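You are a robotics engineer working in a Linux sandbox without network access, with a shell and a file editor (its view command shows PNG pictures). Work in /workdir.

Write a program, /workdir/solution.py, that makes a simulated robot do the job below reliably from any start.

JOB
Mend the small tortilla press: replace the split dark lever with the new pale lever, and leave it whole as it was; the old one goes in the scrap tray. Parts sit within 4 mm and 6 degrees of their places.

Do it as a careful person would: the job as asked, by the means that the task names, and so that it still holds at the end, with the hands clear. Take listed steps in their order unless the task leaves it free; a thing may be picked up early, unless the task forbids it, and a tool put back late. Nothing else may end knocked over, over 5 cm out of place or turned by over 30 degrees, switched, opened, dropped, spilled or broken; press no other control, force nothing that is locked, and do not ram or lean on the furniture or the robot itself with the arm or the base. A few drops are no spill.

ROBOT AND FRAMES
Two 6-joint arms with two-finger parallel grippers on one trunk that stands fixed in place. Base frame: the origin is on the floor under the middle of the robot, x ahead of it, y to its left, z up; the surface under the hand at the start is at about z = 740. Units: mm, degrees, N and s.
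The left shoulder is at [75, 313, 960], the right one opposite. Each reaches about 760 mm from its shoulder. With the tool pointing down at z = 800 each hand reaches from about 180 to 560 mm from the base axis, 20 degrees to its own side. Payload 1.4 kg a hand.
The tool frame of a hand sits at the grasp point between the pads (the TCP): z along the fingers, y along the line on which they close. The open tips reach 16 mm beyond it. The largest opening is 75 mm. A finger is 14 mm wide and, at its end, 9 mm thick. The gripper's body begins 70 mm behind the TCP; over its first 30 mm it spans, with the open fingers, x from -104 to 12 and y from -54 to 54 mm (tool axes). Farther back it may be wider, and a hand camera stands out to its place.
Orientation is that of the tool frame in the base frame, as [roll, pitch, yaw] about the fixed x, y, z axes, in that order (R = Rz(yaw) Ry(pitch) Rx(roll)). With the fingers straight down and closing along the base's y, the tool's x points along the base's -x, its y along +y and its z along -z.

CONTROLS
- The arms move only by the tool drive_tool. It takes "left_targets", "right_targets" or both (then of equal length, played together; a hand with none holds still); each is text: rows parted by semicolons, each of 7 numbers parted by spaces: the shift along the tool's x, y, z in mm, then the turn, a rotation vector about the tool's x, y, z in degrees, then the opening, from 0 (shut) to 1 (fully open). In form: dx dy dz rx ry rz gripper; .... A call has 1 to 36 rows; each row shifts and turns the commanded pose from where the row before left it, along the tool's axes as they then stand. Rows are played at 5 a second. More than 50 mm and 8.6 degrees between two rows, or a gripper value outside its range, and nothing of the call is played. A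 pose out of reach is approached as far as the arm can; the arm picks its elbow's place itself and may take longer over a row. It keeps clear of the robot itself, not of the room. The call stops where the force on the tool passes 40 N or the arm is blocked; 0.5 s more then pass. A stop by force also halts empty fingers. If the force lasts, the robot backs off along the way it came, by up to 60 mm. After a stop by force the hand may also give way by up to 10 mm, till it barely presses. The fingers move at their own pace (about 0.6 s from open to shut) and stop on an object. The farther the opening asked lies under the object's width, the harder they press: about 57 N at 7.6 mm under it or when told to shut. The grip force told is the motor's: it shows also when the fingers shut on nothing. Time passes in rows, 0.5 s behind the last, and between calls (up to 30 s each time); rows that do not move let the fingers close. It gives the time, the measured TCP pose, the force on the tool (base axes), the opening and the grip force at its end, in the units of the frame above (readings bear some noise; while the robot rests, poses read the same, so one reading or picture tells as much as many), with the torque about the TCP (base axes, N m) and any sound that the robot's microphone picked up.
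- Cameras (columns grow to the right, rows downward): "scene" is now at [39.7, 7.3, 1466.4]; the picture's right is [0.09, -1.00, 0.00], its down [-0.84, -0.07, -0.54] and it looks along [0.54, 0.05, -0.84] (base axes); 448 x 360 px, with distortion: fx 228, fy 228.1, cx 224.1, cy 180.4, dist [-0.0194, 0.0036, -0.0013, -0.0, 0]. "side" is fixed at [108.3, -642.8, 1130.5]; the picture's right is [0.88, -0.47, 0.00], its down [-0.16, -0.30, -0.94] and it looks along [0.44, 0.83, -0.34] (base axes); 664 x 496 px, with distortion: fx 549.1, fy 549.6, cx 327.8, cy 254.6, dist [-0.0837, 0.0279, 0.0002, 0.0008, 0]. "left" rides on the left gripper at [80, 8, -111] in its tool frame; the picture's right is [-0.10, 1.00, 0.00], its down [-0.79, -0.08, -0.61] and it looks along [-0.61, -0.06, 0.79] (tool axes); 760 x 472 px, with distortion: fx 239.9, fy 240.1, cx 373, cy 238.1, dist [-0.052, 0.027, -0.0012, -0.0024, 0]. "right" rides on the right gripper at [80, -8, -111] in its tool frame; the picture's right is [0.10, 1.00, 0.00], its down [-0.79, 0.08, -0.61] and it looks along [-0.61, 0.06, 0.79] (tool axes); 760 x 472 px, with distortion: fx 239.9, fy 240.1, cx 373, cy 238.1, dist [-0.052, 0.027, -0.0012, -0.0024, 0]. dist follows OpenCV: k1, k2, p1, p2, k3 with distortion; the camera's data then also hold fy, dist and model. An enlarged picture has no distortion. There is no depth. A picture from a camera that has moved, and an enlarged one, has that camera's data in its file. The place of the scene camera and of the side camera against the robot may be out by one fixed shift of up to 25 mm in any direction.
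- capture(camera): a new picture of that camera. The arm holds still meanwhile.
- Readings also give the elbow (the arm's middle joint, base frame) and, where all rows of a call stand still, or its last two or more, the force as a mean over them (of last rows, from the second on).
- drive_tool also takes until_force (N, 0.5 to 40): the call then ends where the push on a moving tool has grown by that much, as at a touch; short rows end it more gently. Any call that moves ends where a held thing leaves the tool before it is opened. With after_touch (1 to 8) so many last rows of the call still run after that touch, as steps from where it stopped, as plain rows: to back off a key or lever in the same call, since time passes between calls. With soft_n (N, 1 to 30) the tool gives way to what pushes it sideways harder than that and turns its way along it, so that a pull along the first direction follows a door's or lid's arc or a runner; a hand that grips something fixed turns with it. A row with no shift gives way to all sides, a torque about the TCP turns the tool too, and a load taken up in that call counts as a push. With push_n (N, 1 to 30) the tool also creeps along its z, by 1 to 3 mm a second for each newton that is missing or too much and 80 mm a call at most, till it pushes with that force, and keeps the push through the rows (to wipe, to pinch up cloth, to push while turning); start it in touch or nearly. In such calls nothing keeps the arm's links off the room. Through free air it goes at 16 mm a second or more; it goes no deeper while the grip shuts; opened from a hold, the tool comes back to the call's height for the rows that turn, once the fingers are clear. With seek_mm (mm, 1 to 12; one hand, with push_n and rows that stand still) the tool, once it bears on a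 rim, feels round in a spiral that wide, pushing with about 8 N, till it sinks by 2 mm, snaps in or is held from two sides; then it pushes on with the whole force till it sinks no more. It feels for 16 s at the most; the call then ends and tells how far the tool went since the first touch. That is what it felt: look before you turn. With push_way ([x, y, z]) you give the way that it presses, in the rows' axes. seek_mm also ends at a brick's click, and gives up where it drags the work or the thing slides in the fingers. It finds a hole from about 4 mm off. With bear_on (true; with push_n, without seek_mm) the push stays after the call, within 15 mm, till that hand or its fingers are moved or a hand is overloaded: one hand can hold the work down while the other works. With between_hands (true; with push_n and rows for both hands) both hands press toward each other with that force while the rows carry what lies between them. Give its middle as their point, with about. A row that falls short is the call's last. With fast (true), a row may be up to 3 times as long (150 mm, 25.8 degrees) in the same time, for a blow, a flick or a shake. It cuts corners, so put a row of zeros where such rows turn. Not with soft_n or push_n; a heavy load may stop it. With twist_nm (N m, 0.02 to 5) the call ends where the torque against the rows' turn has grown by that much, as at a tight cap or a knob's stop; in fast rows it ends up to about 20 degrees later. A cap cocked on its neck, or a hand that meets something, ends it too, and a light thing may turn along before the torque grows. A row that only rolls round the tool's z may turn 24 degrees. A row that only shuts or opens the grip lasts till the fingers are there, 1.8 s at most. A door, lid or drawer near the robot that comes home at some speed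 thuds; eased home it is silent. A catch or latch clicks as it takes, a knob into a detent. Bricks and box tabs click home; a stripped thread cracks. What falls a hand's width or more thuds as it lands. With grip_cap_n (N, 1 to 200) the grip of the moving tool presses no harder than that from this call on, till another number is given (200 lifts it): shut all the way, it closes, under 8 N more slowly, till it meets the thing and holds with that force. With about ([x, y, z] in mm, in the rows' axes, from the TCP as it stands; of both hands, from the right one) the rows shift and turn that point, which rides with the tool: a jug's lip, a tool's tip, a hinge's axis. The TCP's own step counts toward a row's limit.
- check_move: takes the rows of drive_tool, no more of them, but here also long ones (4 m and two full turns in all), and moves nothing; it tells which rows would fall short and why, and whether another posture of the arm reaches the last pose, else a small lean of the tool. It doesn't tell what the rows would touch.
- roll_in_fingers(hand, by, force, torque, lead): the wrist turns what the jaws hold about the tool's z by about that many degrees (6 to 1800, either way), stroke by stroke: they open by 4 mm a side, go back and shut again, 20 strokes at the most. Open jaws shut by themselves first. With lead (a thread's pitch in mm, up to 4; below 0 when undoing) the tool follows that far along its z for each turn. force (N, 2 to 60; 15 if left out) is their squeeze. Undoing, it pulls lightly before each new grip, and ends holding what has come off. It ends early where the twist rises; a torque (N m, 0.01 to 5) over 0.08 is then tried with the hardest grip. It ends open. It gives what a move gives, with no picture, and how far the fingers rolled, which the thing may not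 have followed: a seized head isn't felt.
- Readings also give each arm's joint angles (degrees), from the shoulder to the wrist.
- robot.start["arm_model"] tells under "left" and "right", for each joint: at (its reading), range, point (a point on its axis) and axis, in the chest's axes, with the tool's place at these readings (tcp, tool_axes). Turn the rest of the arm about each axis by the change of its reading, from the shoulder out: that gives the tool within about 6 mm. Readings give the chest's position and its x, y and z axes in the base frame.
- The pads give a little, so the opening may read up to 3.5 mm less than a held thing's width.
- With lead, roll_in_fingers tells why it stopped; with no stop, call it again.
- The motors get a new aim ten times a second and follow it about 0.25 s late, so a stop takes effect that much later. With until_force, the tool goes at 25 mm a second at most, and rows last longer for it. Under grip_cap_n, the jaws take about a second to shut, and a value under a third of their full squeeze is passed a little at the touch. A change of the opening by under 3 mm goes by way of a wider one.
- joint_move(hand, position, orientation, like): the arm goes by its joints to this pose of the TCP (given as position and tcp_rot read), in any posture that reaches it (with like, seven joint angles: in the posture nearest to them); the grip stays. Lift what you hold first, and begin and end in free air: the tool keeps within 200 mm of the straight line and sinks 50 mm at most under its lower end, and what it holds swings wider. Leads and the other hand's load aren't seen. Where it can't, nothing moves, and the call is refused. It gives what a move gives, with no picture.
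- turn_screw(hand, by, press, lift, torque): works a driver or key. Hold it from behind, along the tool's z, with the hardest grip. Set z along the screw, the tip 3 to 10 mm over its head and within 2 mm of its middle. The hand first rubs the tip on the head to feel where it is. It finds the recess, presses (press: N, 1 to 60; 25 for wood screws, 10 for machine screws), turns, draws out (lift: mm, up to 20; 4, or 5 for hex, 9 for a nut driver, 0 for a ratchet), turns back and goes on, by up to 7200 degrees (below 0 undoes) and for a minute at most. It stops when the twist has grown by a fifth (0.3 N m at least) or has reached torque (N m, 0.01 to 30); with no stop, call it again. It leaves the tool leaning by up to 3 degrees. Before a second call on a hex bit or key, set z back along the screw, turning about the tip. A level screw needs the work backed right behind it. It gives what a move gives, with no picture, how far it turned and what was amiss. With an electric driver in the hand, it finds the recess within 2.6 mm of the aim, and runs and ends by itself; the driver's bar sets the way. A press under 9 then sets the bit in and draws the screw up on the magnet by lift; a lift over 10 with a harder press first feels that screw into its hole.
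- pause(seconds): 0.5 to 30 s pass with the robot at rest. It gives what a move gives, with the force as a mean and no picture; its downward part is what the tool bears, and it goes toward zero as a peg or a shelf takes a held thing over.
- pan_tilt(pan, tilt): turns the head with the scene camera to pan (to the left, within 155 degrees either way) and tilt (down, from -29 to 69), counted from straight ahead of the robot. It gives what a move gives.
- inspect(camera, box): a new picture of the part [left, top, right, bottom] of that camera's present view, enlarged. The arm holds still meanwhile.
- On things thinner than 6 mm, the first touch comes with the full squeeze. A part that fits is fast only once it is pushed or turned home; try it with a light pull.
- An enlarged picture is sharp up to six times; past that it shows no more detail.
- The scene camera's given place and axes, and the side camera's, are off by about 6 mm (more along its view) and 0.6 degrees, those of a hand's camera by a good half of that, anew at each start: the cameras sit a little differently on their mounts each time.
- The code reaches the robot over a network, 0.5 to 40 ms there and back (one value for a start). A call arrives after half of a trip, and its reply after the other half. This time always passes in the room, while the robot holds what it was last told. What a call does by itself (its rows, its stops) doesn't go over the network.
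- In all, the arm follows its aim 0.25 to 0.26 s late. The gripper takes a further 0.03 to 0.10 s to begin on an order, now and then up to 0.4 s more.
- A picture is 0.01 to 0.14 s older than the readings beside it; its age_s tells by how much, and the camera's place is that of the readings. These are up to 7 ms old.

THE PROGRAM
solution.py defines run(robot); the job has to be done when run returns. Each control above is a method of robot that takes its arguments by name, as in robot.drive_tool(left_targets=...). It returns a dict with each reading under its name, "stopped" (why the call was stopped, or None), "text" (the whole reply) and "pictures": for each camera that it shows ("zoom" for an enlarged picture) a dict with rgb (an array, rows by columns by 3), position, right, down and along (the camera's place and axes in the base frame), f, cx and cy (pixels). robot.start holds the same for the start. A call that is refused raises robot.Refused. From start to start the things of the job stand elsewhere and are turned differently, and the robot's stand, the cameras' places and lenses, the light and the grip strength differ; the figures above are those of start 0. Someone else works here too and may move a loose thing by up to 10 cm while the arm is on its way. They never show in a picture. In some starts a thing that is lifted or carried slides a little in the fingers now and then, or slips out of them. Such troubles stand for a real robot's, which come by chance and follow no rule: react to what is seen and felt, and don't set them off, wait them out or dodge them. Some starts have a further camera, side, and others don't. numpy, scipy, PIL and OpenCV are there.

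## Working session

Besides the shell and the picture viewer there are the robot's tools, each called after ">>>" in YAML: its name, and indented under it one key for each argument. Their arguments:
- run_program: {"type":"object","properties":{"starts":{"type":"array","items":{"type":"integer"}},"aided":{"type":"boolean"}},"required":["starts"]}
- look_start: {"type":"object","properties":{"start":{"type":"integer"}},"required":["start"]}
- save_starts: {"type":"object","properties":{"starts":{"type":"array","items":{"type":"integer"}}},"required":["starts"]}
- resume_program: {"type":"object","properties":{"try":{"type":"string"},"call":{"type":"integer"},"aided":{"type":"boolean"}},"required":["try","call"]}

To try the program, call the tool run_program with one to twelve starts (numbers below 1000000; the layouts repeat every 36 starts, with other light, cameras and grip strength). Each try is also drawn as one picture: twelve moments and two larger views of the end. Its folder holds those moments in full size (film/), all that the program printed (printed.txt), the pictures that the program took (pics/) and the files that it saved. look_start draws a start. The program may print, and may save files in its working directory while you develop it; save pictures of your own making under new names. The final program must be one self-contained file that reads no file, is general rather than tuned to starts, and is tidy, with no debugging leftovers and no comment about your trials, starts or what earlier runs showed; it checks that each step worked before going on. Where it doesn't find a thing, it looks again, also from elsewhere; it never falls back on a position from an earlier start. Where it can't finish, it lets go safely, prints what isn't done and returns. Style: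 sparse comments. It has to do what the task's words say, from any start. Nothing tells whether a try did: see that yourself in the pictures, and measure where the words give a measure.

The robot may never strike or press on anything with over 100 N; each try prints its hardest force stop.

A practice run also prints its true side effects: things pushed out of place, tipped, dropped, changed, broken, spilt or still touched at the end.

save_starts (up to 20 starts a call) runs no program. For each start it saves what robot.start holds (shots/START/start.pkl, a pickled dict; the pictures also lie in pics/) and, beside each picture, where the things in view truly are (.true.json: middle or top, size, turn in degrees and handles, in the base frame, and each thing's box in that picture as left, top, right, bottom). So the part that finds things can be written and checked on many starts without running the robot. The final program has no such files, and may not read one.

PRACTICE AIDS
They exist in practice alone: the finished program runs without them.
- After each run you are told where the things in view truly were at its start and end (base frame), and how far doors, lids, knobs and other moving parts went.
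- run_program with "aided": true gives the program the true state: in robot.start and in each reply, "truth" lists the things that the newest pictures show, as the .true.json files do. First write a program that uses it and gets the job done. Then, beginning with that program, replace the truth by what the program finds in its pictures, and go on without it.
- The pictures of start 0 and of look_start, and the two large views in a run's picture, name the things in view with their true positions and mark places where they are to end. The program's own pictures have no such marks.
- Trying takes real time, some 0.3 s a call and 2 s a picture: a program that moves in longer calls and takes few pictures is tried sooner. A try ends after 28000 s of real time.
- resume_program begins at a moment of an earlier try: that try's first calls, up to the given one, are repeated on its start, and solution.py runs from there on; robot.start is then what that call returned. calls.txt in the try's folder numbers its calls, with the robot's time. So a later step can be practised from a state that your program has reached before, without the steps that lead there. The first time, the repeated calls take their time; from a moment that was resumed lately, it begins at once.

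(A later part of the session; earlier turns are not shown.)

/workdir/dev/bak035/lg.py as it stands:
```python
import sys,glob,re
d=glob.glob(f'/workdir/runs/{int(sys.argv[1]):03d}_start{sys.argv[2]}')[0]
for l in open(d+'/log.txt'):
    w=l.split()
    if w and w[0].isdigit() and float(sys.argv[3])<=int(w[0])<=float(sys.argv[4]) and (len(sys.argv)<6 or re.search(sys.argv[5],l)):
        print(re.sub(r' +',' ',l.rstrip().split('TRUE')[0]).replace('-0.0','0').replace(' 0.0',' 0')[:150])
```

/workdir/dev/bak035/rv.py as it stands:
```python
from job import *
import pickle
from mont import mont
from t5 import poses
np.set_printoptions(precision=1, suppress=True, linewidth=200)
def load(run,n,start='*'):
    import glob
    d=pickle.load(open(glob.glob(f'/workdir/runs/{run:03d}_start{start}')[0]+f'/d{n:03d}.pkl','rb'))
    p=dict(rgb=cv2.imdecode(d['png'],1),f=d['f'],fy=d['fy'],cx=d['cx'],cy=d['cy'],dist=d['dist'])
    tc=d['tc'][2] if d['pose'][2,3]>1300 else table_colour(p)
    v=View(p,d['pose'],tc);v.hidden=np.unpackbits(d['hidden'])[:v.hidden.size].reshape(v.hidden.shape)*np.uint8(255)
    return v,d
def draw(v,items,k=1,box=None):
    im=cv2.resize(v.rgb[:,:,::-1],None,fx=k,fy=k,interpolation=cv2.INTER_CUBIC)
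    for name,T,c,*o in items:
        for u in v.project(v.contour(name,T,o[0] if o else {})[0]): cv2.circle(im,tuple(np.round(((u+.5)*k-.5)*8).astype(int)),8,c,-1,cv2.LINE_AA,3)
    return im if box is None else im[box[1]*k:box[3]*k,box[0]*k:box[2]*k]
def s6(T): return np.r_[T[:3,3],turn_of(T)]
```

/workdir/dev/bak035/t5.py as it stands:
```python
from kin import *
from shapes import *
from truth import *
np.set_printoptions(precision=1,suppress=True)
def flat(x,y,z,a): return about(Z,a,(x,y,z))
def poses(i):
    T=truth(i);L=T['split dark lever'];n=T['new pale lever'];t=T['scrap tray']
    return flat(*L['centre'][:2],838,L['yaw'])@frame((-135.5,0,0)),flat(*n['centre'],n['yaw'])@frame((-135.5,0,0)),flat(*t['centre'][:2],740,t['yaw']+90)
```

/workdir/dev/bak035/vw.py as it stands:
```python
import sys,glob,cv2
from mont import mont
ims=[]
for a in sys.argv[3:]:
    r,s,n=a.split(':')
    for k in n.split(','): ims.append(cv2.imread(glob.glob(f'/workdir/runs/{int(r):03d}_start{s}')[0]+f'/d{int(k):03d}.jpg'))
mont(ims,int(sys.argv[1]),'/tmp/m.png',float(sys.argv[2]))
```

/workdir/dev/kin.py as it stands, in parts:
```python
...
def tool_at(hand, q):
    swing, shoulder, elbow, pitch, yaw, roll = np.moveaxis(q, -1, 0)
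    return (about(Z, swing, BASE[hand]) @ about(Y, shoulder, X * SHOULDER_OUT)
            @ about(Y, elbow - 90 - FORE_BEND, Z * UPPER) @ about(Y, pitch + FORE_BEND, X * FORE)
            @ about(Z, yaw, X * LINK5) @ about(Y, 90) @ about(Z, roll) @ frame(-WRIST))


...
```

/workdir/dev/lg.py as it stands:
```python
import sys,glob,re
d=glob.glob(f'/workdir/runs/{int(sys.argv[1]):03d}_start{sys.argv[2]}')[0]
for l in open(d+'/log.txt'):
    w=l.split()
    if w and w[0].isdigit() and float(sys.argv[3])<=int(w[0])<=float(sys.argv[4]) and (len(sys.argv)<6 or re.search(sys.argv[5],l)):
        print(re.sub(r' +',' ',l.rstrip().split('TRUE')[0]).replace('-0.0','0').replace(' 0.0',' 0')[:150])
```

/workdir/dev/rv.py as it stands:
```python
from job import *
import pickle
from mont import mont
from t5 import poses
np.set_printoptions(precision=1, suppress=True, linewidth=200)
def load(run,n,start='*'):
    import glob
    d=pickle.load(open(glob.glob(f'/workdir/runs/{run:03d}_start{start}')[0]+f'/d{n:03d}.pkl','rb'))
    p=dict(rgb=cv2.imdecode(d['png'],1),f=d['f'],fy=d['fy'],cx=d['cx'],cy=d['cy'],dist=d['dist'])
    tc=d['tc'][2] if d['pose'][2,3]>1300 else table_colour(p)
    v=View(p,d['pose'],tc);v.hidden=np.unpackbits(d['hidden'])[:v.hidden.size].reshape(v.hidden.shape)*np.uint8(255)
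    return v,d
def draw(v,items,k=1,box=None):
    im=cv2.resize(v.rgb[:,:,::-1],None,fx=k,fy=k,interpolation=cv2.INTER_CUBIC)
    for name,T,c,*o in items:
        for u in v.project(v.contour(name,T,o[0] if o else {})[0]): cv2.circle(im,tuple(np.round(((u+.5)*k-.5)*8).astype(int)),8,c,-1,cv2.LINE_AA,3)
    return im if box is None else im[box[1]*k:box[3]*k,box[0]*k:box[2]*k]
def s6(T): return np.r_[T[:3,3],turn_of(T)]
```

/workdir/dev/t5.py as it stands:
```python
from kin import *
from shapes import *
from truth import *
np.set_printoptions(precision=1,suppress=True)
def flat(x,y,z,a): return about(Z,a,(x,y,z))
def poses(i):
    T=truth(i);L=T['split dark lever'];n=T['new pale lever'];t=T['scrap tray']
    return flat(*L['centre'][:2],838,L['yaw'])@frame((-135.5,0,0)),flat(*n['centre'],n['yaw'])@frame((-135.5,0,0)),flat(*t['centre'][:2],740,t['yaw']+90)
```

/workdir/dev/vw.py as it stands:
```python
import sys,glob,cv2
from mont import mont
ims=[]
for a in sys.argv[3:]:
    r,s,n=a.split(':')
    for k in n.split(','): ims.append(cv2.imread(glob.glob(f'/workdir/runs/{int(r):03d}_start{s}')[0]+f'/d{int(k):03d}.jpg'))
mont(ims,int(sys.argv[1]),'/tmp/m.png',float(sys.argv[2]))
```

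>>> run_program:
  starts: [84,85,86,87,88,89,90,91,92,93,94,95]
  aided: true

```text
start 84: the program ran to its end; ended at 388 s after 227 calls; force stops 0; side effects: none; picture: runs/037_start84/film.png
truly, at the start (base frame, mm): small tortilla press middle [369.0, 54.0, 798.0], turned -89.0 degrees; new pale lever middle [418.0, -159.0, 754.0], turned -171.0 degrees; red-knobbed pivot pin middle [358.0, 174.0, 838.0], turned -89.0 degrees; split dark lever middle [370.0, 39.0, 838.0], turned -89.0 degrees; mend tray top [412.0, -300.0, 744.0], turned -90.0 degrees; small tortilla press lid middle [367.0, 62.0, 797.0], turned to -0.0 degrees (shut 0.0, open 105.0); scrap tray middle [412.0, -300.0, 757.0], turned -90.0 degrees
truly, at the end (base frame, mm): small tortilla press middle [369.0, 54.0, 798.0], turned -89.0 degrees; new pale lever middle [370.0, 39.0, 838.0], turned -89.0 degrees; red-knobbed pivot pin middle [358.0, 174.0, 838.0], turned -89.0 degrees; split dark lever middle [402.0, -302.0, 758.0], turned -179.0 degrees; mend tray top [412.0, -300.0, 744.0], turned -90.0 degrees; scrap tray middle [412.0, -300.0, 757.0], turned -90.0 degrees
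truly, parts that move: small tortilla press lid turns from 0 (shut) to 105 (open) degrees: -0 at the start, -0 to -0 on the way, -0 at the end
Done: the pale lever is pinned in the press and the dark one lies in the scrap tray.

start 85: the program ran to its end; ended at 556 s after 294 calls; force stops 0; side effects: none; picture: runs/037_start85/film.png
truly, at the start (base frame, mm): small tortilla press middle [537.0, 56.0, 798.0], turned -72.0 degrees; new pale lever middle [511.0, -180.0, 754.0], turned 172.0 degrees; red-knobbed pivot pin middle [493.0, 168.0, 838.0], turned -72.0 degrees; split dark lever middle [542.0, 41.0, 838.0], turned -72.0 degrees; mend tray top [512.0, -300.0, 744.0], turned -90.0 degrees; small tortilla press lid middle [533.0, 63.0, 797.0], turned to -0.0 degrees (shut 0.0, open 105.0); scrap tray middle [512.0, -300.0, 757.0], turned -90.0 degrees
truly, at the end (base frame, mm): small tortilla press middle [537.0, 56.0, 798.0], turned -72.0 degrees; new pale lever middle [542.0, 41.0, 838.0], turned -73.0 degrees; red-knobbed pivot pin middle [493.0, 168.0, 838.0], turned -73.0 degrees; split dark lever middle [511.0, -302.0, 758.0], turned -180.0 degrees; mend tray top [512.0, -300.0, 744.0], turned -90.0 degrees; scrap tray middle [512.0, -300.0, 757.0], turned -90.0 degrees
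truly, parts that move: small tortilla press lid turns from 0 (shut) to 105 (open) degrees: -0 at the start, -0 to -0 on the way, -0 at the end
DROP old 2 26 [ 435. -266.  863.]
t161 scrap Setback: drop.
t198 grasp Setback: the dark lever isn't where it was.
Done: the pale lever is pinned in the press and the dark one lies in the scrap tray.

start 86: the program ran to its end; ended at 328 s after 183 calls; force stops 0; side effects: none; picture: runs/037_start86/film.png
truly, at the start (base frame, mm): small tortilla press middle [434.0, 12.0, 798.0], turned -83.0 degrees; new pale lever middle [424.0, -182.0, 754.0], turned -3.0 degrees; red-knobbed pivot pin middle [410.0, 130.0, 838.0], turned -83.0 degrees; split dark lever middle [436.0, -3.0, 838.0], turned -83.0 degrees; mend tray top [412.0, -300.0, 744.0], turned -90.0 degrees; small tortilla press lid middle [431.0, 20.0, 797.0], turned to -0.0 degrees (shut 0.0, open 105.0); scrap tray middle [412.0, -300.0, 757.0], turned -90.0 degrees
truly, at the end (base frame, mm): small tortilla press middle [434.0, 12.0, 798.0], turned -83.0 degrees; new pale lever middle [437.0, -4.0, 838.0], turned -83.0 degrees; red-knobbed pivot pin middle [411.0, 130.0, 838.0], turned -83.0 degrees; split dark lever middle [410.0, -301.0, 758.0], turned -180.0 degrees; mend tray top [412.0, -300.0, 744.0], turned -90.0 degrees; scrap tray middle [412.0, -300.0, 757.0], turned -90.0 degrees
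truly, parts that move: small tortilla press lid turns from 0 (shut) to 105 (open) degrees: -0 at the start, -0 to -0 on the way, -0 at the end
Done: the pale lever is pinned in the press and the dark one lies in the scrap tray.

start 87: the program ran to its end; ended at 415 s after 223 calls; force stops 0; side effects: none; picture: runs/037_start87/film.png
truly, at the start (base frame, mm): small tortilla press middle [509.0, 171.0, 798.0], turned -112.0 degrees; new pale lever middle [498.0, -50.0, 754.0], turned 5.0 degrees; red-knobbed pivot pin middle [546.0, 285.0, 838.0], turned -112.0 degrees; split dark lever middle [504.0, 156.0, 838.0], turned -112.0 degrees; mend tray top [512.0, -200.0, 744.0], turned -90.0 degrees; scrap tray middle [512.0, -200.0, 757.0], turned -90.0 degrees; small tortilla press lid middle [510.0, 179.0, 797.0], turned to -0.0 degrees (shut 0.0, open 105.0)
truly, at the end (base frame, mm): small tortilla press middle [509.0, 171.0, 798.0], turned -112.0 degrees; new pale lever middle [507.0, 155.0, 838.0], turned -110.0 degrees; red-knobbed pivot pin middle [546.0, 285.0, 838.0], turned -112.0 degrees; split dark lever middle [511.0, -202.0, 758.0], turned 0.0 degrees; mend tray top [512.0, -200.0, 744.0], turned -90.0 degrees; small tortilla press lid middle [510.0, 179.0, 797.0], turned to -0.0 degrees (shut 0.0, open 105.0); scrap tray middle [512.0, -200.0, 757.0], turned -90.0 degrees
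truly, parts that move: small tortilla press lid turns from 0 (shut) to 105 (open) degrees: -0 at the start, -0 to -0 on the way, -0 at the end
DROP new 3 13 [424.   6. 852.]
t213 seat Setback: drop.
Done: the pale lever is pinned in the press and the dark one lies in the scrap tray.

start 88: the program ran to its end; ended at 428 s after 229 calls; force stops 0; side effects: none; picture: runs/037_start88/film.png
truly, at the start (base frame, mm): small tortilla press middle [416.0, 170.0, 798.0], turned -93.0 degrees; new pale lever middle [521.0, -22.0, 754.0], turned -179.0 degrees; red-knobbed pivot pin middle [414.0, 290.0, 838.0], turned -93.0 degrees; split dark lever middle [415.0, 154.0, 838.0], turned -93.0 degrees; mend tray top [462.0, -150.0, 744.0], turned -90.0 degrees; small tortilla press lid middle [414.0, 178.0, 797.0], turned to -0.0 degrees (shut 0.0, open 105.0); scrap tray middle [462.0, -150.0, 757.0], turned -90.0 degrees
truly, at the end (base frame, mm): small tortilla press middle [416.0, 170.0, 798.0], turned -93.0 degrees; new pale lever middle [415.0, 154.0, 838.0], turned -93.0 degrees; red-knobbed pivot pin middle [414.0, 290.0, 838.0], turned -93.0 degrees; split dark lever middle [466.0, -152.0, 758.0], turned 1.0 degrees; mend tray top [462.0, -150.0, 744.0], turned -90.0 degrees; small tortilla press lid middle [414.0, 178.0, 797.0], turned to -0.0 degrees (shut 0.0, open 105.0)
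truly, parts that move: small tortilla press lid turns from 0 (shut) to 105 (open) degrees: -0 at the start, -0 to -0 on the way, -0 at the end
DROP new 3 28 [406. 203. 876.]
t236 seat Setback: drop.
Done: the pale lever is pinned in the press and the dark one lies in the scrap tray.

start 89: the program ran to its end; ended at 422 s after 228 calls; force stops 0; side effects: none; picture: runs/037_start89/film.png
truly, at the start (base frame, mm): small tortilla press middle [472.0, 144.0, 798.0], turned -78.0 degrees; new pale lever middle [475.0, -76.0, 754.0], turned -8.0 degrees; red-knobbed pivot pin middle [439.0, 259.0, 838.0], turned -78.0 degrees; split dark lever middle [475.0, 128.0, 838.0], turned -78.0 degrees; mend tray top [512.0, -200.0, 744.0], turned -90.0 degrees; small tortilla press lid middle [468.0, 151.0, 797.0], turned to -0.0 degrees (shut 0.0, open 105.0); scrap tray middle [512.0, -200.0, 757.0], turned -90.0 degrees
truly, at the end (base frame, mm): small tortilla press middle [472.0, 144.0, 798.0], turned -78.0 degrees; new pale lever middle [476.0, 128.0, 838.0], turned -78.0 degrees; red-knobbed pivot pin middle [440.0, 259.0, 838.0], turned -79.0 degrees; split dark lever middle [501.0, -212.0, 758.0], turned 0.0 degrees; mend tray top [512.0, -200.0, 744.0], turned -90.0 degrees; small tortilla press lid middle [468.0, 151.0, 797.0], turned to -0.0 degrees (shut 0.0, open 105.0)
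truly, parts that move: small tortilla press lid turns from 0 (shut) to 105 (open) degrees: -0 at the start, -0 to -0 on the way, -0 at the end
t164 scrap Setback: the right arm fell short: stopped in row 8 (right hand): the held thing left the tool; the commanded pose is now the measured one.
DROP old 3 39 [ 453. -193.  803.]
t228 lay Setback: drop.
Done: the pale lever is pinned in the press and the dark one lies in the scrap tray.

start 90: the program ran to its end; ended at 814 s after 344 calls; force stops 0; side effects: mend lever old was dropped, not set down; picture: runs/037_start90/film.png
truly, at the start (base frame, mm): small tortilla press middle [533.0, 69.0, 798.0], turned -50.0 degrees; new pale lever middle [547.0, -141.0, 754.0], turned 6.0 degrees; red-knobbed pivot pin middle [449.0, 155.0, 838.0], turned -50.0 degrees; split dark lever middle [543.0, 57.0, 838.0], turned -50.0 degrees; mend tray top [512.0, -250.0, 744.0], turned -90.0 degrees; small tortilla press lid middle [526.0, 74.0, 797.0], turned to -0.0 degrees (shut 0.0, open 105.0); scrap tray middle [512.0, -250.0, 757.0], turned -90.0 degrees
truly, at the end (base frame, mm): small tortilla press middle [541.0, 60.0, 798.0], turned -49.0 degrees; new pale lever middle [547.0, -141.0, 754.0], turned 6.0 degrees; red-knobbed pivot pin middle [414.0, 109.0, 834.0], turned -50.0 degrees; split dark lever middle [318.0, 161.0, 754.0], turned -107.0 degrees; mend tray top [512.0, -250.0, 744.0], turned -90.0 degrees; scrap tray middle [512.0, -250.0, 757.0], turned -90.0 degrees
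truly, parts that move: small tortilla press lid turns from 0 (shut) to 105 (open) degrees: -0 at the start, -0 to -0 on the way, -0 at the end
t147 grasp Setback: the dark lever isn't where it was.
t215 grasp Setback: the hand doesn't get to the dark lever.
t277 grasp Setback: the hand doesn't get to the dark lever.
t385 lift Setback: the right arm fell short: stopped in row 10 (right hand): the held thing left the tool; the commanded pose is now the measured one.
t431 grasp Setback: the dark lever isn't where it was.
t479 grasp Setback: the dark lever isn't where it was.
t526 grasp Setback: the dark lever isn't where it was.
t571 grasp Setback: the dark lever isn't where it was.
t617 grasp Setback: the dark lever isn't where it was.
t666 grasp Setback: the dark lever isn't where it was.
t713 grasp Setback: the dark lever isn't where it was.
DROP old 4 23 [341. 135. 931.]
t793 scrap Setback: drop.
Not done: the dark lever isn't seen in the scrap tray; the pale lever isn't seen in its place; the pin isn't seen to be home.

start 91: the program ran to its end; ended at 674 s after 260 calls; force stops 0; side effects: none; picture: runs/037_start91/film.png
truly, at the start (base frame, mm): small tortilla press middle [438.0, 68.0, 798.0], turned -84.0 degrees; new pale lever middle [252.0, -33.0, 754.0], turned -74.0 degrees; red-knobbed pivot pin middle [416.0, 187.0, 838.0], turned -84.0 degrees; split dark lever middle [439.0, 53.0, 838.0], turned -84.0 degrees; mend tray top [362.0, -300.0, 744.0], turned -90.0 degrees; small tortilla press lid middle [435.0, 76.0, 797.0], turned to -0.0 degrees (shut 0.0, open 105.0); scrap tray middle [362.0, -300.0, 757.0], turned -90.0 degrees; leaflet middle [672.0, 2.0, 873.0], turned -85.0 degrees
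truly, at the end (base frame, mm): small tortilla press middle [438.0, 68.0, 798.0], turned -84.0 degrees; new pale lever middle [250.0, -33.0, 754.0], turned -74.0 degrees; red-knobbed pivot pin middle [360.0, 181.0, 834.0], turned -85.0 degrees; split dark lever middle [337.0, -21.0, 754.0], turned -85.0 degrees; mend tray top [362.0, -300.0, 744.0], turned -90.0 degrees; scrap tray middle [362.0, -300.0, 757.0], turned -90.0 degrees
truly, parts that move: small tortilla press lid turns from 0 (shut) to 105 (open) degrees: -0 at the start, -0 to -0 on the way, -0 at the end
DROP old 1 15 [397. -21. 985.]
t134 scrap Setback: drop.
t171 grasp Setback: the dark lever isn't where it was.
t216 grasp Setback: the dark lever isn't where it was.
t262 grasp Setback: the dark lever isn't where it was.
t308 grasp Setback: the dark lever isn't where it was.
t358 grasp Setback: the dark lever isn't where it was.
t402 grasp Setback: the dark lever isn't where it was.
t450 grasp Setback: the dark lever isn't where it was.
t493 grasp Setback: the dark lever isn't where it was.
t537 grasp Setback: the dark lever isn't where it was.
t592 grasp Setback: the fingers missed the dark lever.
t653 lift Setback: the dark lever doesn't come up.
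Not done: the dark lever isn't seen in the scrap tray; the pale lever isn't seen in its place; the pin isn't seen to be home.

start 92: the program ran to its end; ended at 721 s after 232 calls; force stops 0; side effects: none; picture: runs/037_start92/film.png
truly, at the start (base frame, mm): small tortilla press middle [371.0, 204.0, 798.0], turned -147.0 degrees; new pale lever middle [397.0, -59.0, 754.0], turned -9.0 degrees; red-knobbed pivot pin middle [467.0, 276.0, 838.0], turned -147.0 degrees; split dark lever middle [358.0, 195.0, 838.0], turned -147.0 degrees; mend tray top [362.0, -200.0, 744.0], turned -90.0 degrees; small tortilla press lid middle [376.0, 210.0, 797.0], turned to -0.0 degrees (shut 0.0, open 105.0); scrap tray middle [362.0, -200.0, 757.0], turned -90.0 degrees
truly, at the end (base frame, mm): small tortilla press middle [371.0, 204.0, 798.0], turned -147.0 degrees; new pale lever middle [78.0, 211.0, 60.0], turned 155.0 degrees; red-knobbed pivot pin middle [437.0, 322.0, 835.0], turned -147.0 degrees; split dark lever middle [363.0, -200.0, 758.0], turned 180.0 degrees; mend tray top [362.0, -200.0, 744.0], turned -90.0 degrees; small tortilla press lid middle [376.0, 210.0, 797.0], turned to -0.0 degrees (shut 0.0, open 105.0); scrap tray middle [362.0, -200.0, 757.0], turned -90.0 degrees
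truly, parts that move: small tortilla press lid turns from 0 (shut) to 105 (open) degrees: -0 at the start, -0 to -0 on the way, -0 at the end
t231 grasp Setback: the left arm fell short: out of reach.
DROP new 3 26 [357.  99. 898.]
t286 seat Setback: drop.
t315 move_lever Setback: no way found to move the pale lever.
t348 move_lever Setback: no way found to move the pale lever.
t396 move_lever Setback: no way found to move the pale lever.
t430 move_lever Setback: no way found to move the pale lever.
t473 move_lever Setback: no way found to move the pale lever.
t508 move_lever Setback: no way found to move the pale lever.
t547 move_lever Setback: no way found to move the pale lever.
t588 move_lever Setback: no way found to move the pale lever.
t633 move_lever Setback: no way found to move the pale lever.
t675 move_lever Setback: no way found to move the pale lever.
Not done: the pale lever isn't seen in its place; the pin isn't seen to be home.

start 93: the program ran to its end; ended at 559 s after 319 calls; force stops 0; side effects: none; picture: runs/037_start93/film.png
truly, at the start (base frame, mm): small tortilla press middle [500.0, 98.0, 798.0], turned -42.0 degrees; new pale lever middle [513.0, -102.0, 754.0], turned 0.0 degrees; red-knobbed pivot pin middle [406.0, 173.0, 838.0], turned -42.0 degrees; split dark lever middle [512.0, 88.0, 838.0], turned -42.0 degrees; mend tray top [462.0, -250.0, 744.0], turned -90.0 degrees; small tortilla press lid middle [493.0, 102.0, 797.0], turned to -0.0 degrees (shut 0.0, open 105.0); scrap tray middle [462.0, -250.0, 757.0], turned -90.0 degrees
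truly, at the end (base frame, mm): small tortilla press middle [500.0, 98.0, 798.0], turned -42.0 degrees; new pale lever middle [511.0, 87.0, 838.0], turned -43.0 degrees; red-knobbed pivot pin middle [407.0, 173.0, 838.0], turned -43.0 degrees; split dark lever middle [460.0, -254.0, 758.0], turned 179.0 degrees; mend tray top [462.0, -250.0, 744.0], turned -90.0 degrees; scrap tray middle [462.0, -250.0, 757.0], turned -90.0 degrees
truly, parts that move: small tortilla press lid turns from 0 (shut) to 105 (open) degrees: -0 at the start, -0 to -0 on the way, -0 at the end
DROP new 3 23 [469. 139. 894.]
t216 seat Setback: drop.
t260 grasp Setback: the hand doesn't get to the pale lever.
t309 grasp Setback: the hand doesn't get to the pale lever.
Done: the pale lever is pinned in the press and the dark one lies in the scrap tray.

start 94: the program ran to its end; ended at 692 s after 354 calls; force stops 0; side effects: none; picture: runs/037_start94/film.png
truly, at the start (base frame, mm): small tortilla press middle [519.0, 76.0, 798.0], turned -124.0 degrees; new pale lever middle [540.0, -161.0, 754.0], turned 2.0 degrees; red-knobbed pivot pin middle [579.0, 180.0, 838.0], turned -124.0 degrees; split dark lever middle [510.0, 63.0, 838.0], turned -124.0 degrees; mend tray top [512.0, -250.0, 744.0], turned -90.0 degrees; small tortilla press lid middle [522.0, 83.0, 797.0], turned to -0.0 degrees (shut 0.0, open 105.0); scrap tray middle [512.0, -250.0, 757.0], turned -90.0 degrees
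truly, at the end (base frame, mm): small tortilla press middle [494.0, 89.0, 798.0], turned -125.0 degrees; new pale lever middle [486.0, 76.0, 838.0], turned -125.0 degrees; red-knobbed pivot pin middle [556.0, 193.0, 838.0], turned -125.0 degrees; split dark lever middle [513.0, -251.0, 758.0], turned -180.0 degrees; mend tray top [512.0, -250.0, 744.0], turned -90.0 degrees; scrap tray middle [512.0, -250.0, 757.0], turned -90.0 degrees
truly, parts that move: small tortilla press lid turns from 0 (shut) to 105 (open) degrees: -0 at the start, -0 to 1 on the way, -0 at the end
t179 grasp Setback: the pale lever isn't where it was.
t252 lay Setback: the right arm fell short: stopped in row 8 (right hand): the held thing left the tool; the commanded pose is now the measured one.
DROP new 3 18 [343.  82. 912.]
t319 lay Setback: drop.
t405 lift Setback: the left arm fell short: stopped in row 10 (left hand): the held thing left the tool; the commanded pose is now the measured one.
Done: the pale lever is pinned in the press and the dark one lies in the scrap tray.

start 95: the program ran to its end; ended at 382 s after 230 calls; force stops 0; side effects: none; picture: runs/037_start95/film.png
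truly, at the start (base frame, mm): small tortilla press middle [524.0, 213.0, 798.0], turned -84.0 degrees; new pale lever middle [434.0, -43.0, 754.0], turned 0.0 degrees; red-knobbed pivot pin middle [504.0, 331.0, 838.0], turned -84.0 degrees; split dark lever middle [526.0, 197.0, 838.0], turned -84.0 degrees; mend tray top [462.0, -150.0, 744.0], turned -90.0 degrees; scrap tray middle [462.0, -150.0, 757.0], turned -90.0 degrees; small tortilla press lid middle [522.0, 221.0, 797.0], turned to -0.0 degrees (shut 0.0, open 105.0)
truly, at the end (base frame, mm): small tortilla press middle [524.0, 213.0, 798.0], turned -84.0 degrees; new pale lever middle [527.0, 197.0, 838.0], turned -84.0 degrees; red-knobbed pivot pin middle [504.0, 331.0, 838.0], turned -84.0 degrees; split dark lever middle [466.0, -148.0, 758.0], turned 0.0 degrees; mend tray top [462.0, -150.0, 744.0], turned -90.0 degrees; small tortilla press lid middle [522.0, 221.0, 797.0], turned to -0.0 degrees (shut 0.0, open 105.0)
truly, parts that move: small tortilla press lid turns from 0 (shut) to 105 (open) degrees: -0 at the start, -0 to -0 on the way, -0 at the end
DROP new 2 11 [420.  38. 831.]
t166 seat Setback: drop.
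Done: the pale lever is pinned in the press and the dark one lies in the scrap tray.
```

```bash
cd /workdir/dev; python3 lg.py 37 90 85 480 'plan|#.* old|hunt old|settle|!!|hold|fork|#.* press' | grep -v -E " press q.* c.*" | cut -c1-130 | head -70
```

```text
 90 47 #10 old q0.83 c0.50 d 0.1 -0.4 -0.1 0 0 0.2
 90 47 fork out 56.0 old -0.2 
 90 47 plan left x 120.0 tw 0 p 24 from [467.2 167.4 837.9] -51 to [386.4 313.7 754. ] -110 relay
 99 50 #11 old q0.77 c0.84 d -0.3 -0.7 0.1 0 0.3 0.3
 103 53 #12 old q0.88 c0.84 d 0.4 -0.2 0.2 0 -0.2 0
 113 61 settle 0.8 [-0.2 0. -0.5] F [-1.0, 0.7, -1.5]
 117 64 #13 old q0.94 c0.84 d 2.2 -0.2 -0.2 0 -0.1 0.1
 117 64 hold [119.9 0.1 8.8] pitch 23.7 w 27.2 on press -4.5 -3.1 34.6 -0.1 1.2 0.3
 124 66 #14 old q0.91 c0.66 d -1.1 -0.1 -1.2 0 -0.8 0
 124 66 hold [119.9 0.3 8.4] pitch 22.9 w 27.2 on press -167.6 23.1 -44.8 -0.6 -0.3 -59.2
 127 68 settle 1.1 [ 0.1 -1. -0.2] F [0.8, 0.3, -1.5]
 132 71 plan right x 120.0 tw 180 p 30 from [386.4 313.7 754. ] -110 to [ 650.3 -244.3 758. ] 179 scrap
 147 76 #15 old q0.22 c0.32 d 32.2 -12.5 7.1 0 0 -1.2
 147 76 !! grasp Trouble("the dark lever isn't where it was")
 162 83 hunt old [383. 173.1 754. ] -102.8 [([370.0, 160.0, 754.0], -101.0)]
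 174 87 fork out 56.9 
 174 87 plan left x 80.0 tw 0 p 30 from [412.7 304.1 754. ] -103 to [366. 319.2 754. ] -100 relay
 192 90 #18 old q0.94 c0.89 d 5.8 -3.5 -1.8 0 0.3 0.3
 196 93 #19 old q0.91 c0.90 d 3.3 1.7 -0.5 0 0 0
 216 107 settle 25.4 [-19.4 7.2 -11.5] F [0.0, 1.7, 1.9]
 216 107 !! grasp Trouble("the hand doesn't get to the dark lever")
 230 114 hunt old [384.4 173.6 754. ] -102.5 [([370.0, 160.0, 754.0], -101.0)]
 243 118 fork out 56.8 
 243 118 plan left x 120.0 tw 0 p 30 from [413.5 304.7 754. ] -103 to [330. 301. 754.] -90 relay
 255 121 #22 old q0.92 c0.88 d 7.0 -4.2 -2.1 0.1 0.3 -0.1
 260 124 #23 old q0.96 c0.90 d 7.3 2.6 -0.5 0 0.2 0.2
 278 138 settle 7.6 [-5. -2.5 -4.4] F [0.3, 0.1, 2.6]
 278 138 !! grasp Trouble("the hand doesn't get to the dark lever")
 288 144 hunt old [382.9 172.9 754. ] -102.8 [([370.0, 160.0, 754.0], -101.0)]
 301 148 fork out 56.6 
 301 148 plan left x 120.0 tw 0 p 30 from [412.6 303.9 754. ] -103 to [401.4 313.7 754. ] -110 relay
 313 151 #26 old q0.97 c0.79 d 7.5 -3.4 -2.9 0 -0.1 0.4
 318 154 #27 old q0.94 c0.86 d 1.5 2.6 0.5 0 0.3 0
 322 157 settle 1.5 [-0.7 -1.1 0.4] F [1.4, 0.1, -0.8]
 326 160 #28 old q0.88 c0.67 d -0.7 -0.6 0.2 0 -0.2 0.2
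 326 160 hold [120.8 0.2 7.4] pitch 29.9 w 27.3 on press -148.3 34.6 -50.0 -0.6 0.2 -52.7
 329 162 #29 old q0.87 c0.66 d -1.1 0.1 0 0 0 -0.1
 329 162 hold [120.8 0.4 7.3] pitch 29.9 w 27.3 on press -166.5 40.8 -45.0 -0.3 0.5 -60.0
 334 166 settle 1.0 [-0. -1. 0.] F [0.3, -0.2, -2.3]
 339 169 plan right x 120.0 tw 180 p 30 from [401.4 313.7 754. ] -110 to [ 650.3 -244.2 758. ] 179 scrap
 357 174 #30 old q0.83 c0.82 d -3.3 -2.1 5.2 0 0.1 -0.8
 370 177 #31 old q0.86 c0.81 d -2.4 -8.9 -2.1 0 0.1 1.2
 379 180 settle 0.9 [-0.5 0.1 -0. ] F [1.4, 2.8, 0.1]
 385 184 !! lift Trouble('the right arm fell short: stopped in row 10 (right hand): the held thing left the tool; the commanded po
 400 191 hunt old [339.6 152.5 754. ] 66.0 [([344.0, 180.0, 754.0], -110.0)]
 414 195 fork out 56.4 
 414 195 plan right x 120.0 tw 0 p 24 from [284.9 29.9 754. ] 66 to [ 381.8 -239.6 758. ] -1 scrap
 431 200 #34 old q0.47 c0.71 d 46.7 -4.7 8.1 0 -0.1 4.3
 431 200 !! grasp Trouble("the dark lever isn't where it was")
 448 208 hunt old [339.3 151.7 754. ] 65.9 [([344.0, 180.0, 754.0], -110.0)]
 462 212 fork out 56.4 
 462 212 plan right x 120.0 tw 0 p 30 from [284.6 29.1 754. ] 66 to [ 381.7 -239.5 758. ] -1 scrap
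 479 217 #37 old q0.52 c0.66 d 46.9 -0.5 5.9 0 -0.1 2.1
 479 217 !! grasp Trouble("the dark lever isn't where it was")
```

```bash
cd /workdir/dev; python3 vw.py 3 0.6 37:90:16,19,30,31,32,34; cp /tmp/m.png /tmp/m1.png; python3 - <<'E'
import pickle,numpy as np
from kin import *
np.set_printoptions(precision=1,suppress=True,linewidth=200)
M=pickle.load(open('../runs/037_start90/moves.pkl','rb'))
for m in M:
    if (195<m['t']<203 or 208<m['t']<216 or 259<m['t']<266 or 346<m['t']<386) and len(m['aims']):
        print(int(m['t']),m['hand'][0],len(m['aims']),m['q1'],'lag',m['aims'][-1]-m['q1'],tool_at(m['hand'],m['q1'])[:3,3].round(1))
E
grep -n "bias" ../runs/037_start90/log.txt; sed -n '94,97p' ../runs/037_start90/calls.txt | cut -c1-400
```

```text
195 l 4 [ -7.   27.3 116.4  38.6 -31.4  93.7] lag [-0.1  1.6  0.8 -1.5 -0.9 -0.3] [379.4 211.3 793.8]
196 l 1 [ -7.   27.3 116.4  38.6 -31.4  93.7] lag [-0.2  0.1  0.  -0.  -0.1 -0.1] [379.1 211.4 793.7]
201 l 5 [ -6.4  29.3 117.2  35.8 -34.2  95.5] lag [-1.2  4.8  1.5 -5.6  4.  -2. ] [381.1 206.2 783.3]
202 l 2 [ -6.3  30.3 116.6  35.8 -36.   96.1] lag [-1.8  5.3  0.6 -5.2  6.  -3. ] [382.1 201.7 781.1]
209 l 2 [ -6.   31.  116.6  34.8 -37.6  96.6] lag [-1.7  5.3  0.2 -4.2  6.8 -2.9] [384.1 199.  779.1]
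210 l 2 [ -6.   31.  116.6  34.9 -37.6  96.6] lag [-1.7  5.4 -0.1 -3.9  6.8 -2.8] [384.  199.  779.2]
211 l 2 [ -6.   31.  116.6  34.9 -37.6  96.6] lag [-1.7  5.4 -0.1 -3.9  6.8 -2.8] [384.  199.  779.2]
212 l 2 [ -6.   31.  116.5  35.  -37.6  96.7] lag [-1.7  5.4  0.1 -4.   6.8 -2.9] [384.1 199.  779.2]
213 l 2 [ -6.   31.  116.5  34.9 -37.6  96.7] lag [-1.7  5.1  1.3 -4.5  6.8 -2.9] [384.4 199.  779.1]
214 l 2 [ -5.9  31.  116.6  34.9 -37.7  96.7] lag [-1.7  5.1  2.  -4.9  6.8 -2.9] [384.2 198.9 779.1]
215 l 1 [ -5.7  30.9 116.5  35.3 -38.4  97.1] lag [-0.1  0.1  0.1 -0.5  0.6 -0.4] [383.9 198.3 780.8]
259 l 12 [-13.4  26.3 119.2  33.4 -31.5  86.1] lag [-0.5  2.  -1.7 -1.5 -1.  -0.7] [366.  176.1 789.8]
260 l 1 [-13.4  26.3 119.2  33.4 -31.5  86.1] lag [-0.2  0.1 -0.1 -0.  -0.1 -0.1] [366.1 176.1 789.9]
263 l 5 [-14.   29.8 120.   29.5 -31.5  85.3] lag [-1.3  3.9  0.6 -4.8  1.4 -1.5] [363.6 173.3 768.6]
264 l 2 [-14.2  30.5 120.1  27.5 -33.2  85.2] lag [-2.   3.9  0.  -4.1  1.8 -1.8] [367.7 166.3 766.3]
265 l 2 [-14.2  30.5 120.1  27.3 -33.2  85.1] lag [-1.9  4.  -0.  -4.5  3.3 -2. ] [367.6 166.2 766.1]
346 l 20 [ 45.  -13.2 115.8  56.8  -2.9  -0.3] lag [ 0.4 -1.1 -0.7  1.   1.2 -1. ] [246.3 474.3 981.8]
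355 r 38 [ 59.9  33.1 101.4  16.3 -10.8  16.7] lag [ 0.2  1.4  1.  -1.8 -1.2  0.6] [307.3  89.6 822.4]
356 r 1 [ 59.9  33.1 101.5  16.2 -10.8  16.7] lag [ 0.1  0.1  0.   0.  -0.1  0.1] [307.3  89.6 822.2]
368 r 18 [60.1 61.5 54.8 33.1  2.8 -8.6] lag [ 0.3  1.5  1.  -1.6  1.1 -0.9] [349.2 206.2 801.5]
369 r 1 [60.1 61.5 54.9 33.1  2.8 -8.6] lag [ 0.2  0.1  0.  -0.   0.1 -0.1] [349.1 206.  801.2]
377 r 5 [60.5 64.2 56.4 28.1  3.3 -9.2] lag [ 0.5  1.9  1.1 -1.6  1.1 -0.9] [347.  211.9 773.4]
378 r 2 [60.5 64.2 56.8 27.6  4.2 -9.2] lag [ 0.2  0.1  1.3 -1.5  1.  -0.1] [344.8 213.  772.1]
379 r 1 [60.5 64.2 56.9 27.6  4.2 -9.2] lag [ 0.1 -0.  -0.  -0.   0.1 -0.1] [344.6 212.7 771.6]
385 r 9 [60.5 60.7 53.4 33.4  4.2 -9.2] lag [-0.  -2.8 -0.8  1.5 -0.   0. ] [346.9 216.7 818.2]
11:   26  12     bias [1.3 1.3 0.8] [14.8  0.1 -4.7]
16:   42  17     bias [0.5 1.2 2.6] [12.   3.3  1.9]
94 201.1 s drive_tool
95 202.3 s drive_tool
96 203.4 s drive_tool
97 204.6 s drive_tool
```

View /tmp/m1.png

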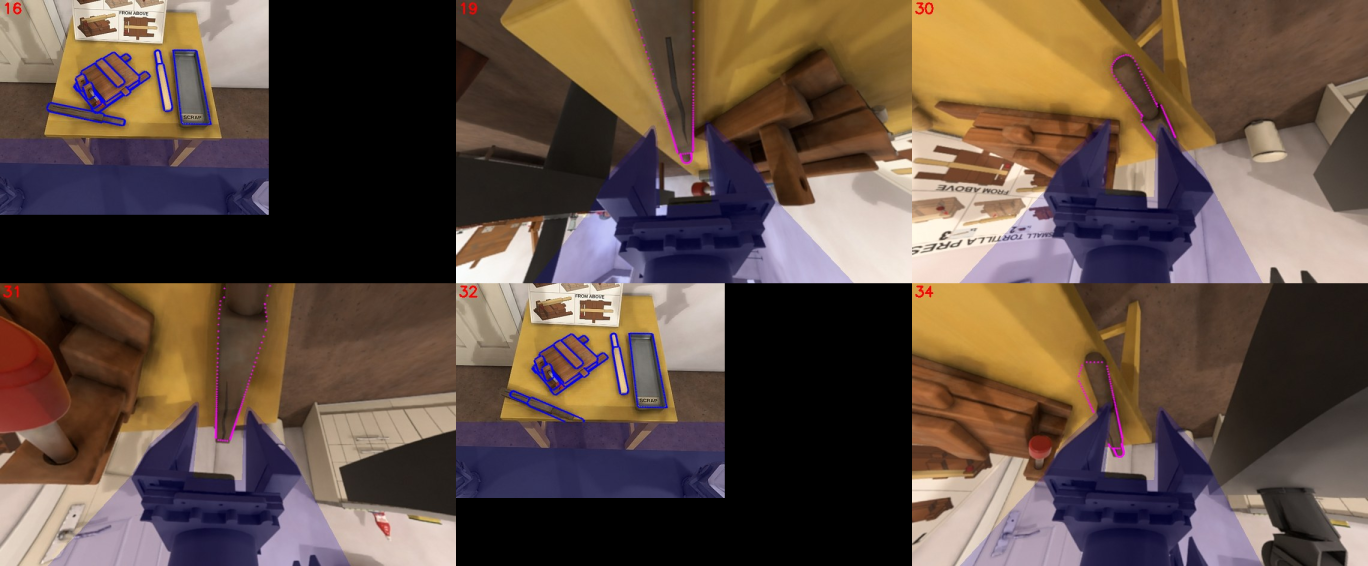

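```bash
cd /workdir/dev; python3 lg.py 37 91 130 700 'plan|#.* old|hunt old|settle|!!|hold|fingers 0' | cut -c1-130 | (head -12; echo; tail -16); echo; python3 lg.py 37 93 210 400 'plan|#.* new|hunt new|settle|!!|hold|fingers 0|hole' | cut -c1-130|head -40
```

```text
 131 61 #13 old q0.87 c0.66 d -1.5 0.5 -0.7 0 0.4 -0.1
 131 61 hold [121. -0.3 9.5] pitch 29.5 w 27.6 on press 3.1 -2.3 31.1 -0.8 -0.3 0.4
 134 62 !! scrap Trouble('drop')
 142 66 hunt old [330.4 -24.5 797.6] -81.2 [([332.0, -20.0, 754.0], -82.0)]
 156 70 plan right x 160.0 tw 180 p 24 from [310.7 102.7 835.8] -81 to [ 494.5 -303.3 758. ] -180 scrap
 172 74 #16 old q0.55 c0.38 d 8.2 -6.6 -7.6 0.9 -0.5 1.2
 172 74 !! grasp Trouble("the dark lever isn't where it was")
 187 81 hunt old [330.4 -24.5 797.6] -81.2 [([332.0, -20.0, 754.0], -82.0)]
 202 85 plan right x 160.0 tw 180 p 24 from [310.7 102.8 835.8] -81 to [ 494.4 -303.5 758. ] -180 scrap
 217 89 #19 old q0.53 c0.50 d -0.5 13.8 -5.7 0.3 0.4 -3.3
 217 89 !! grasp Trouble("the dark lever isn't where it was")
 230 96 hunt old [330.5 -24.6 797.6] -81.2 [([332.0, -20.0, 754.0], -82.0)]


 210 108 fingers 0 27.4 54.4
 212 110 #22 new q0.91 c0.91 d -0.3 0 -0.2 0 0 -0.2
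 212 110 hold [60.2 0.2 4.8] pitch 23.4 w 27.4 on press 160.7 -230.3 -41.8 0.4 0.9 42.2
 217 111 !! seat Trouble('drop')
 227 117 hunt new [540.6 82.3 827.9] -40.1 [([547.0, 79.0, 829.0], -39.0)]
 227 118 hole 010 False
 243 121 plan left x 62.0 tw 0 p 24 from [441.4 165.9 862.6] -40 to [407.4 182.8 838. ] -43 seat
 248 124 #25 new q0.90 c0.95 d -1.8 0.6 4.2 1.0 0.6 0.2
 253 127 #26 new q0.95 c0.93 d -0.4 -0.3 -0.5 -0.4 0.1 0.3
 260 131 settle 8.4 [ 6.1 -1.7 5.3] F [7.9, -3.9, -0.1]
 260 131 !! grasp Trouble("the hand doesn't get to the pale lever")
 273 138 hunt new [538.5 81.9 828.9] -39.7 [([547.0, 79.0, 829.0], -39.0)]
 273 139 hole 008 False
 289 142 plan left x 62.0 tw 0 p 24 from [438. 165.2 860.2] -40 to [406.8 183.1 838. ] -43 seat
 294 145 #29 new q0.95 c0.80 d -1.3 1.2 5.2 0.2 2.3 -0.2
 299 148 #30 new q0.95 c0.95 d 1.5 0.8 0.7 1.3 -0.2 0
 309 155 settle 8.1 [ 6. -1.6 5. ] F [7.7, -3.6, 1.0]
 309 155 !! grasp Trouble("the hand doesn't get to the pale lever")
 322 162 hunt new [539. 82. 828.9] -39.7 [([547.0, 79.0, 829.0], -39.0)]
 322 163 hole 009 False
 338 166 plan left x 62.0 tw 0 p 24 from [438.6 165.5 860.2] -40 to [407.6 183.5 838. ] -43 seat
 342 169 #33 new q0.90 c0.96 d -0.7 2.3 5.6 0.9 2.2 -0.2
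 346 172 #34 new q0.95 c0.94 d 0.1 0.4 -0.3 -0.4 -0.1 0.3
 356 179 settle 2.5 [ 1.5 -0.3 1.9] F [4.8, -2.7, 0.8]
 358 180 fingers 0 27.4 53.9
 360 182 #35 new q0.94 c0.83 d 0.7 0.1 -0.5 0 -0.6 -0.3
 360 182 hold [60.1 0.1 4.7] pitch 23.0 w 27.4 on press 31.8 8.9 60.9 -0.7 16.3 2.9
 364 185 #36 new q0.93 c0.83 d -0.2 0 2.1 0 2.4 0
 364 185 hold [60.1 0.1 5.2] pitch 25.4 w 27.4 on press 10.2 -12.2 45.0 -1.2 5.4 15.9
 376 192 settle 2.7 [-2.2 0.6 -0.5] F [5.9, -2.6, 2.8]
 376 193 #37 new q0.91 c0.80 d -0.2 -0.1 3.6 0 4.6 0
 376 193 hold [60. 0.2 6.4] pitch 30.0 w 27.4 on press 45.8 1.2 6.9 -0.5 3.4 16.1
 384 197 settle 2.2 [-0.3 1. 1.8] F [3.6, -2.0, 0.9]
 384 198 #38 new q0.95 c0.81 d -0.2 0 0.3 0 0.1 0
 384 198 hold [60.2 0.2 6.1] pitch 30.1 w 27.4 on press 45.0 1.7 2.3 0.2 0.4 16.0
 388 201 settle 1.9 [1.7 0.4 0.8] F [5.4, -2.1, 1.3]
 396 204 #39 new q0.71 c0.89 d 7.8 0 0.1 0 0.6 0
 396 204 hold [52.3 0.1 6.5] pitch 30.6 w 27.4 on press 27.8 2.9 1.2 0 0.1 5.6
```

```bash
cd /workdir/dev; python3 lg.py 37 91 540 700 'plan|#.* old|hunt old|settle|!!|hold|fingers 0' | cut -c1-130; python3 lg.py 37 92 195 320 'plan|#.* new|hunt new|settle|!!|hold|fingers 0|hole' | cut -c1-130;  python3 lg.py 37 85 160 260 'plan|#.* old|hunt old|settle|!!|hold|fingers 0|hole' | cut -c1-130; python3 - <<'E'
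from rv import *
ims=[]
for s,n in ((91,14),(93,23),(85,17)):
    v,d=load(37,n,s);ims.append(cv2.resize(cv2.imread(f'/workdir/runs/037_start{s}/d{n:03d}.jpg')[40:300,60:420],(500,361),interpolation=cv2.INTER_CUBIC))
ims2=[cv2.resize(cv2.imread(f'/workdir/runs/037_start{s}/d{n:03d}.jpg'),(500,310)) for s,n in ((91,16),(93,26),(85,19))]
cv2.imwrite('/tmp/m.png',np.vstack([np.hstack(ims),np.hstack(ims2)]))
E
```

```text
 550 206 hunt old [330.4 -24.5 797.6] -81.2 [([332.0, -20.0, 754.0], -82.0)]
 566 210 plan right x 160.0 tw 180 p 24 from [310.7 102.7 835.8] -81 to [ 494.4 -303.2 758. ] -179 scrap
 580 214 #44 old q0.59 c0.48 d 8.2 12.2 -2.4 -0.2 1.7 -3.4
 584 217 #45 old q0.61 c0.45 d 10.6 6.9 -3.8 0.1 -1.4 -1.2
 590 220 settle 1.8 [-0.7 -1.5 -0.4] F [-0.9, -1.6, -0.2]
 592 221 fingers 0 0 26.5
 592 221 !! grasp Trouble('the fingers missed the dark lever')
 603 227 hunt old [330.5 -24.6 797.6] -81.2 [([332.0, -20.0, 754.0], -82.0)]
 616 231 plan right x 160.0 tw 180 p 17 from [310.7 102.7 835.8] -81 to [ 494.4 -303.2 758. ] -179 scrap
 630 235 #48 old q0.60 c0.49 d 10.4 20.6 -15.7 0.5 -3.3 -4.0
 635 238 #49 old q0.60 c0.45 d 3.4 -6.6 -5.7 0.7 1.0 0.4
 642 242 settle 1.0 [ 0.3 -0.4 0.7] F [-3.6, -1.4, -0.2]
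 644 243 fingers 0 27.0 53.9
 646 245 #50 old q0.48 c0.53 d -6.3 -1.2 1.4 0 0.6 0.4
 646 245 hold [160.2 0. 7.1] pitch 16.8 w 27.0 on press 77.4 -106.7 3.4 -1.3 13.3 -1.3
 653 249 !! lift Trouble("the dark lever doesn't come up")
 669 259 hunt old [328.9 -29.9 796.7] -81.2 [([337.0, -21.0, 754.0], -85.0)]
 197 89 #17 new q0.91 c0.97 d 0.4 -1.8 -2.2 0.2 0.3 -0.1
 205 93 settle 1.5 [-0.1 -1.1 -0.5] F [1.7, -2.6, -0.2]
 206 94 fingers 0 27.2 60.3
 209 96 #18 new q0.89 c0.97 d -0.2 -0.5 0.1 0 0.2 0.2
 209 96 hold [119.9 0.1 8.9] pitch 17.0 w 27.2 on press 350.1 145.4 -45.0 -1.6 0.8 138.8
 212 98 #19 new q0.91 c0.97 d 0 0 -0.1 0 -0.1 0
 212 98 hold [119.9 0.1 8.9] pitch 17.0 w 27.2 on press 371.6 171.8 -47.7 -0.4 1.5 176.6
 219 103 settle 4.2 [ 1. 2.5 -3.2] F [-2.5, 3.0, 0.9]
 223 106 plan left x 62.0 tw 180 p 17 from [270.2 -80.5 754. ] 30 to [483.3 268.7 838. ] -147 seat
 232 109 !! grasp Trouble('the left arm fell short: out of reach')
 246 116 hunt new [389.2 -7.5 754. ] 29.6 [([373.0, -5.0, 754.0], 29.0)]
 246 117 hole 009 False
 261 120 plan left x 62.0 tw 180 p 17 from [272.5 -73.9 754. ] 30 to [483.8 268.3 838. ] -146 seat
 268 123 #22 new q0.99 c0.54 d -6.9 1.5 4.5 0 0 0.3
 272 126 #23 new q0.98 c0.88 d -1.4 -0.9 -1.4 0 0.1 -0.2
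 278 130 settle 2.1 [-0.7 2. 0.1] F [1.3, -1.9, -0.6]
 279 131 fingers 0 27.3 60.1
 281 133 #24 new q0.94 c0.80 d -0.5 -0.3 0 0 0.1 0.5
 281 133 hold [61.3 -0.2 8.2] pitch 16.8 w 27.3 on press 374.0 166.5 -43.2 -0.3 0.5 176.2
 287 134 !! seat Trouble('drop')
 299 140 hunt new [751.3 122.4 754. ] 105.5 [([78.0, 211.0, 60.0], 155.0)]
 299 141 hole 0.290 True
 315 144 !! move_lever Trouble('no way found to move the pale lever')
 162 85 !! scrap Trouble('drop')
 172 92 hunt old [ 371.3 -159.5 754. ] 15.2 [([353.0, -139.0, 754.0], -165.0)]
 172 93 hole 006 False
 184 96 plan right x 80.0 tw 0 p 10 from [ 241.8 -194.8 754. ] 15 to [ 393. -325. 758.] 0 scrap
 199 100 #20 old q0.50 c0.49 d 0.1 3.4 -1.3 0 -0.1 -0.1
 199 100 !! grasp Trouble("the dark lever isn't where it was")
 212 107 hunt old [ 371.2 -159.5 754. ] 15.2 [([353.0, -139.0, 754.0], -165.0)]
 212 108 hole 005 False
 226 111 plan right x 80.0 tw 0 p 10 from [ 241.6 -194.8 754. ] 15 to [ 393.2 -325. 758. ] 0 scrap
 241 115 #23 old q0.70 c0.40 d 76.1 2.8 -0.7 0 -0.1 0.4
 241 115 plan right x 120.0 tw 0 p 24 from [ 314.3 -172.1 753.3] 16 to [ 393.2 -325. 758. ] 0 scrap
 248 118 #24 old q0.76 c0.34 d 1.5 0.2 -0.8 0 0.1 -0.2
 253 121 #25 old q0.70 c0.62 d 2.0 0.6 0.5 0 0 0.1
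 257 123 settle 1.4 [-1.3 0.3 0.3] F [0.1, -0.1, -0.3]
 259 124 fingers 0 27.3 54.6
```

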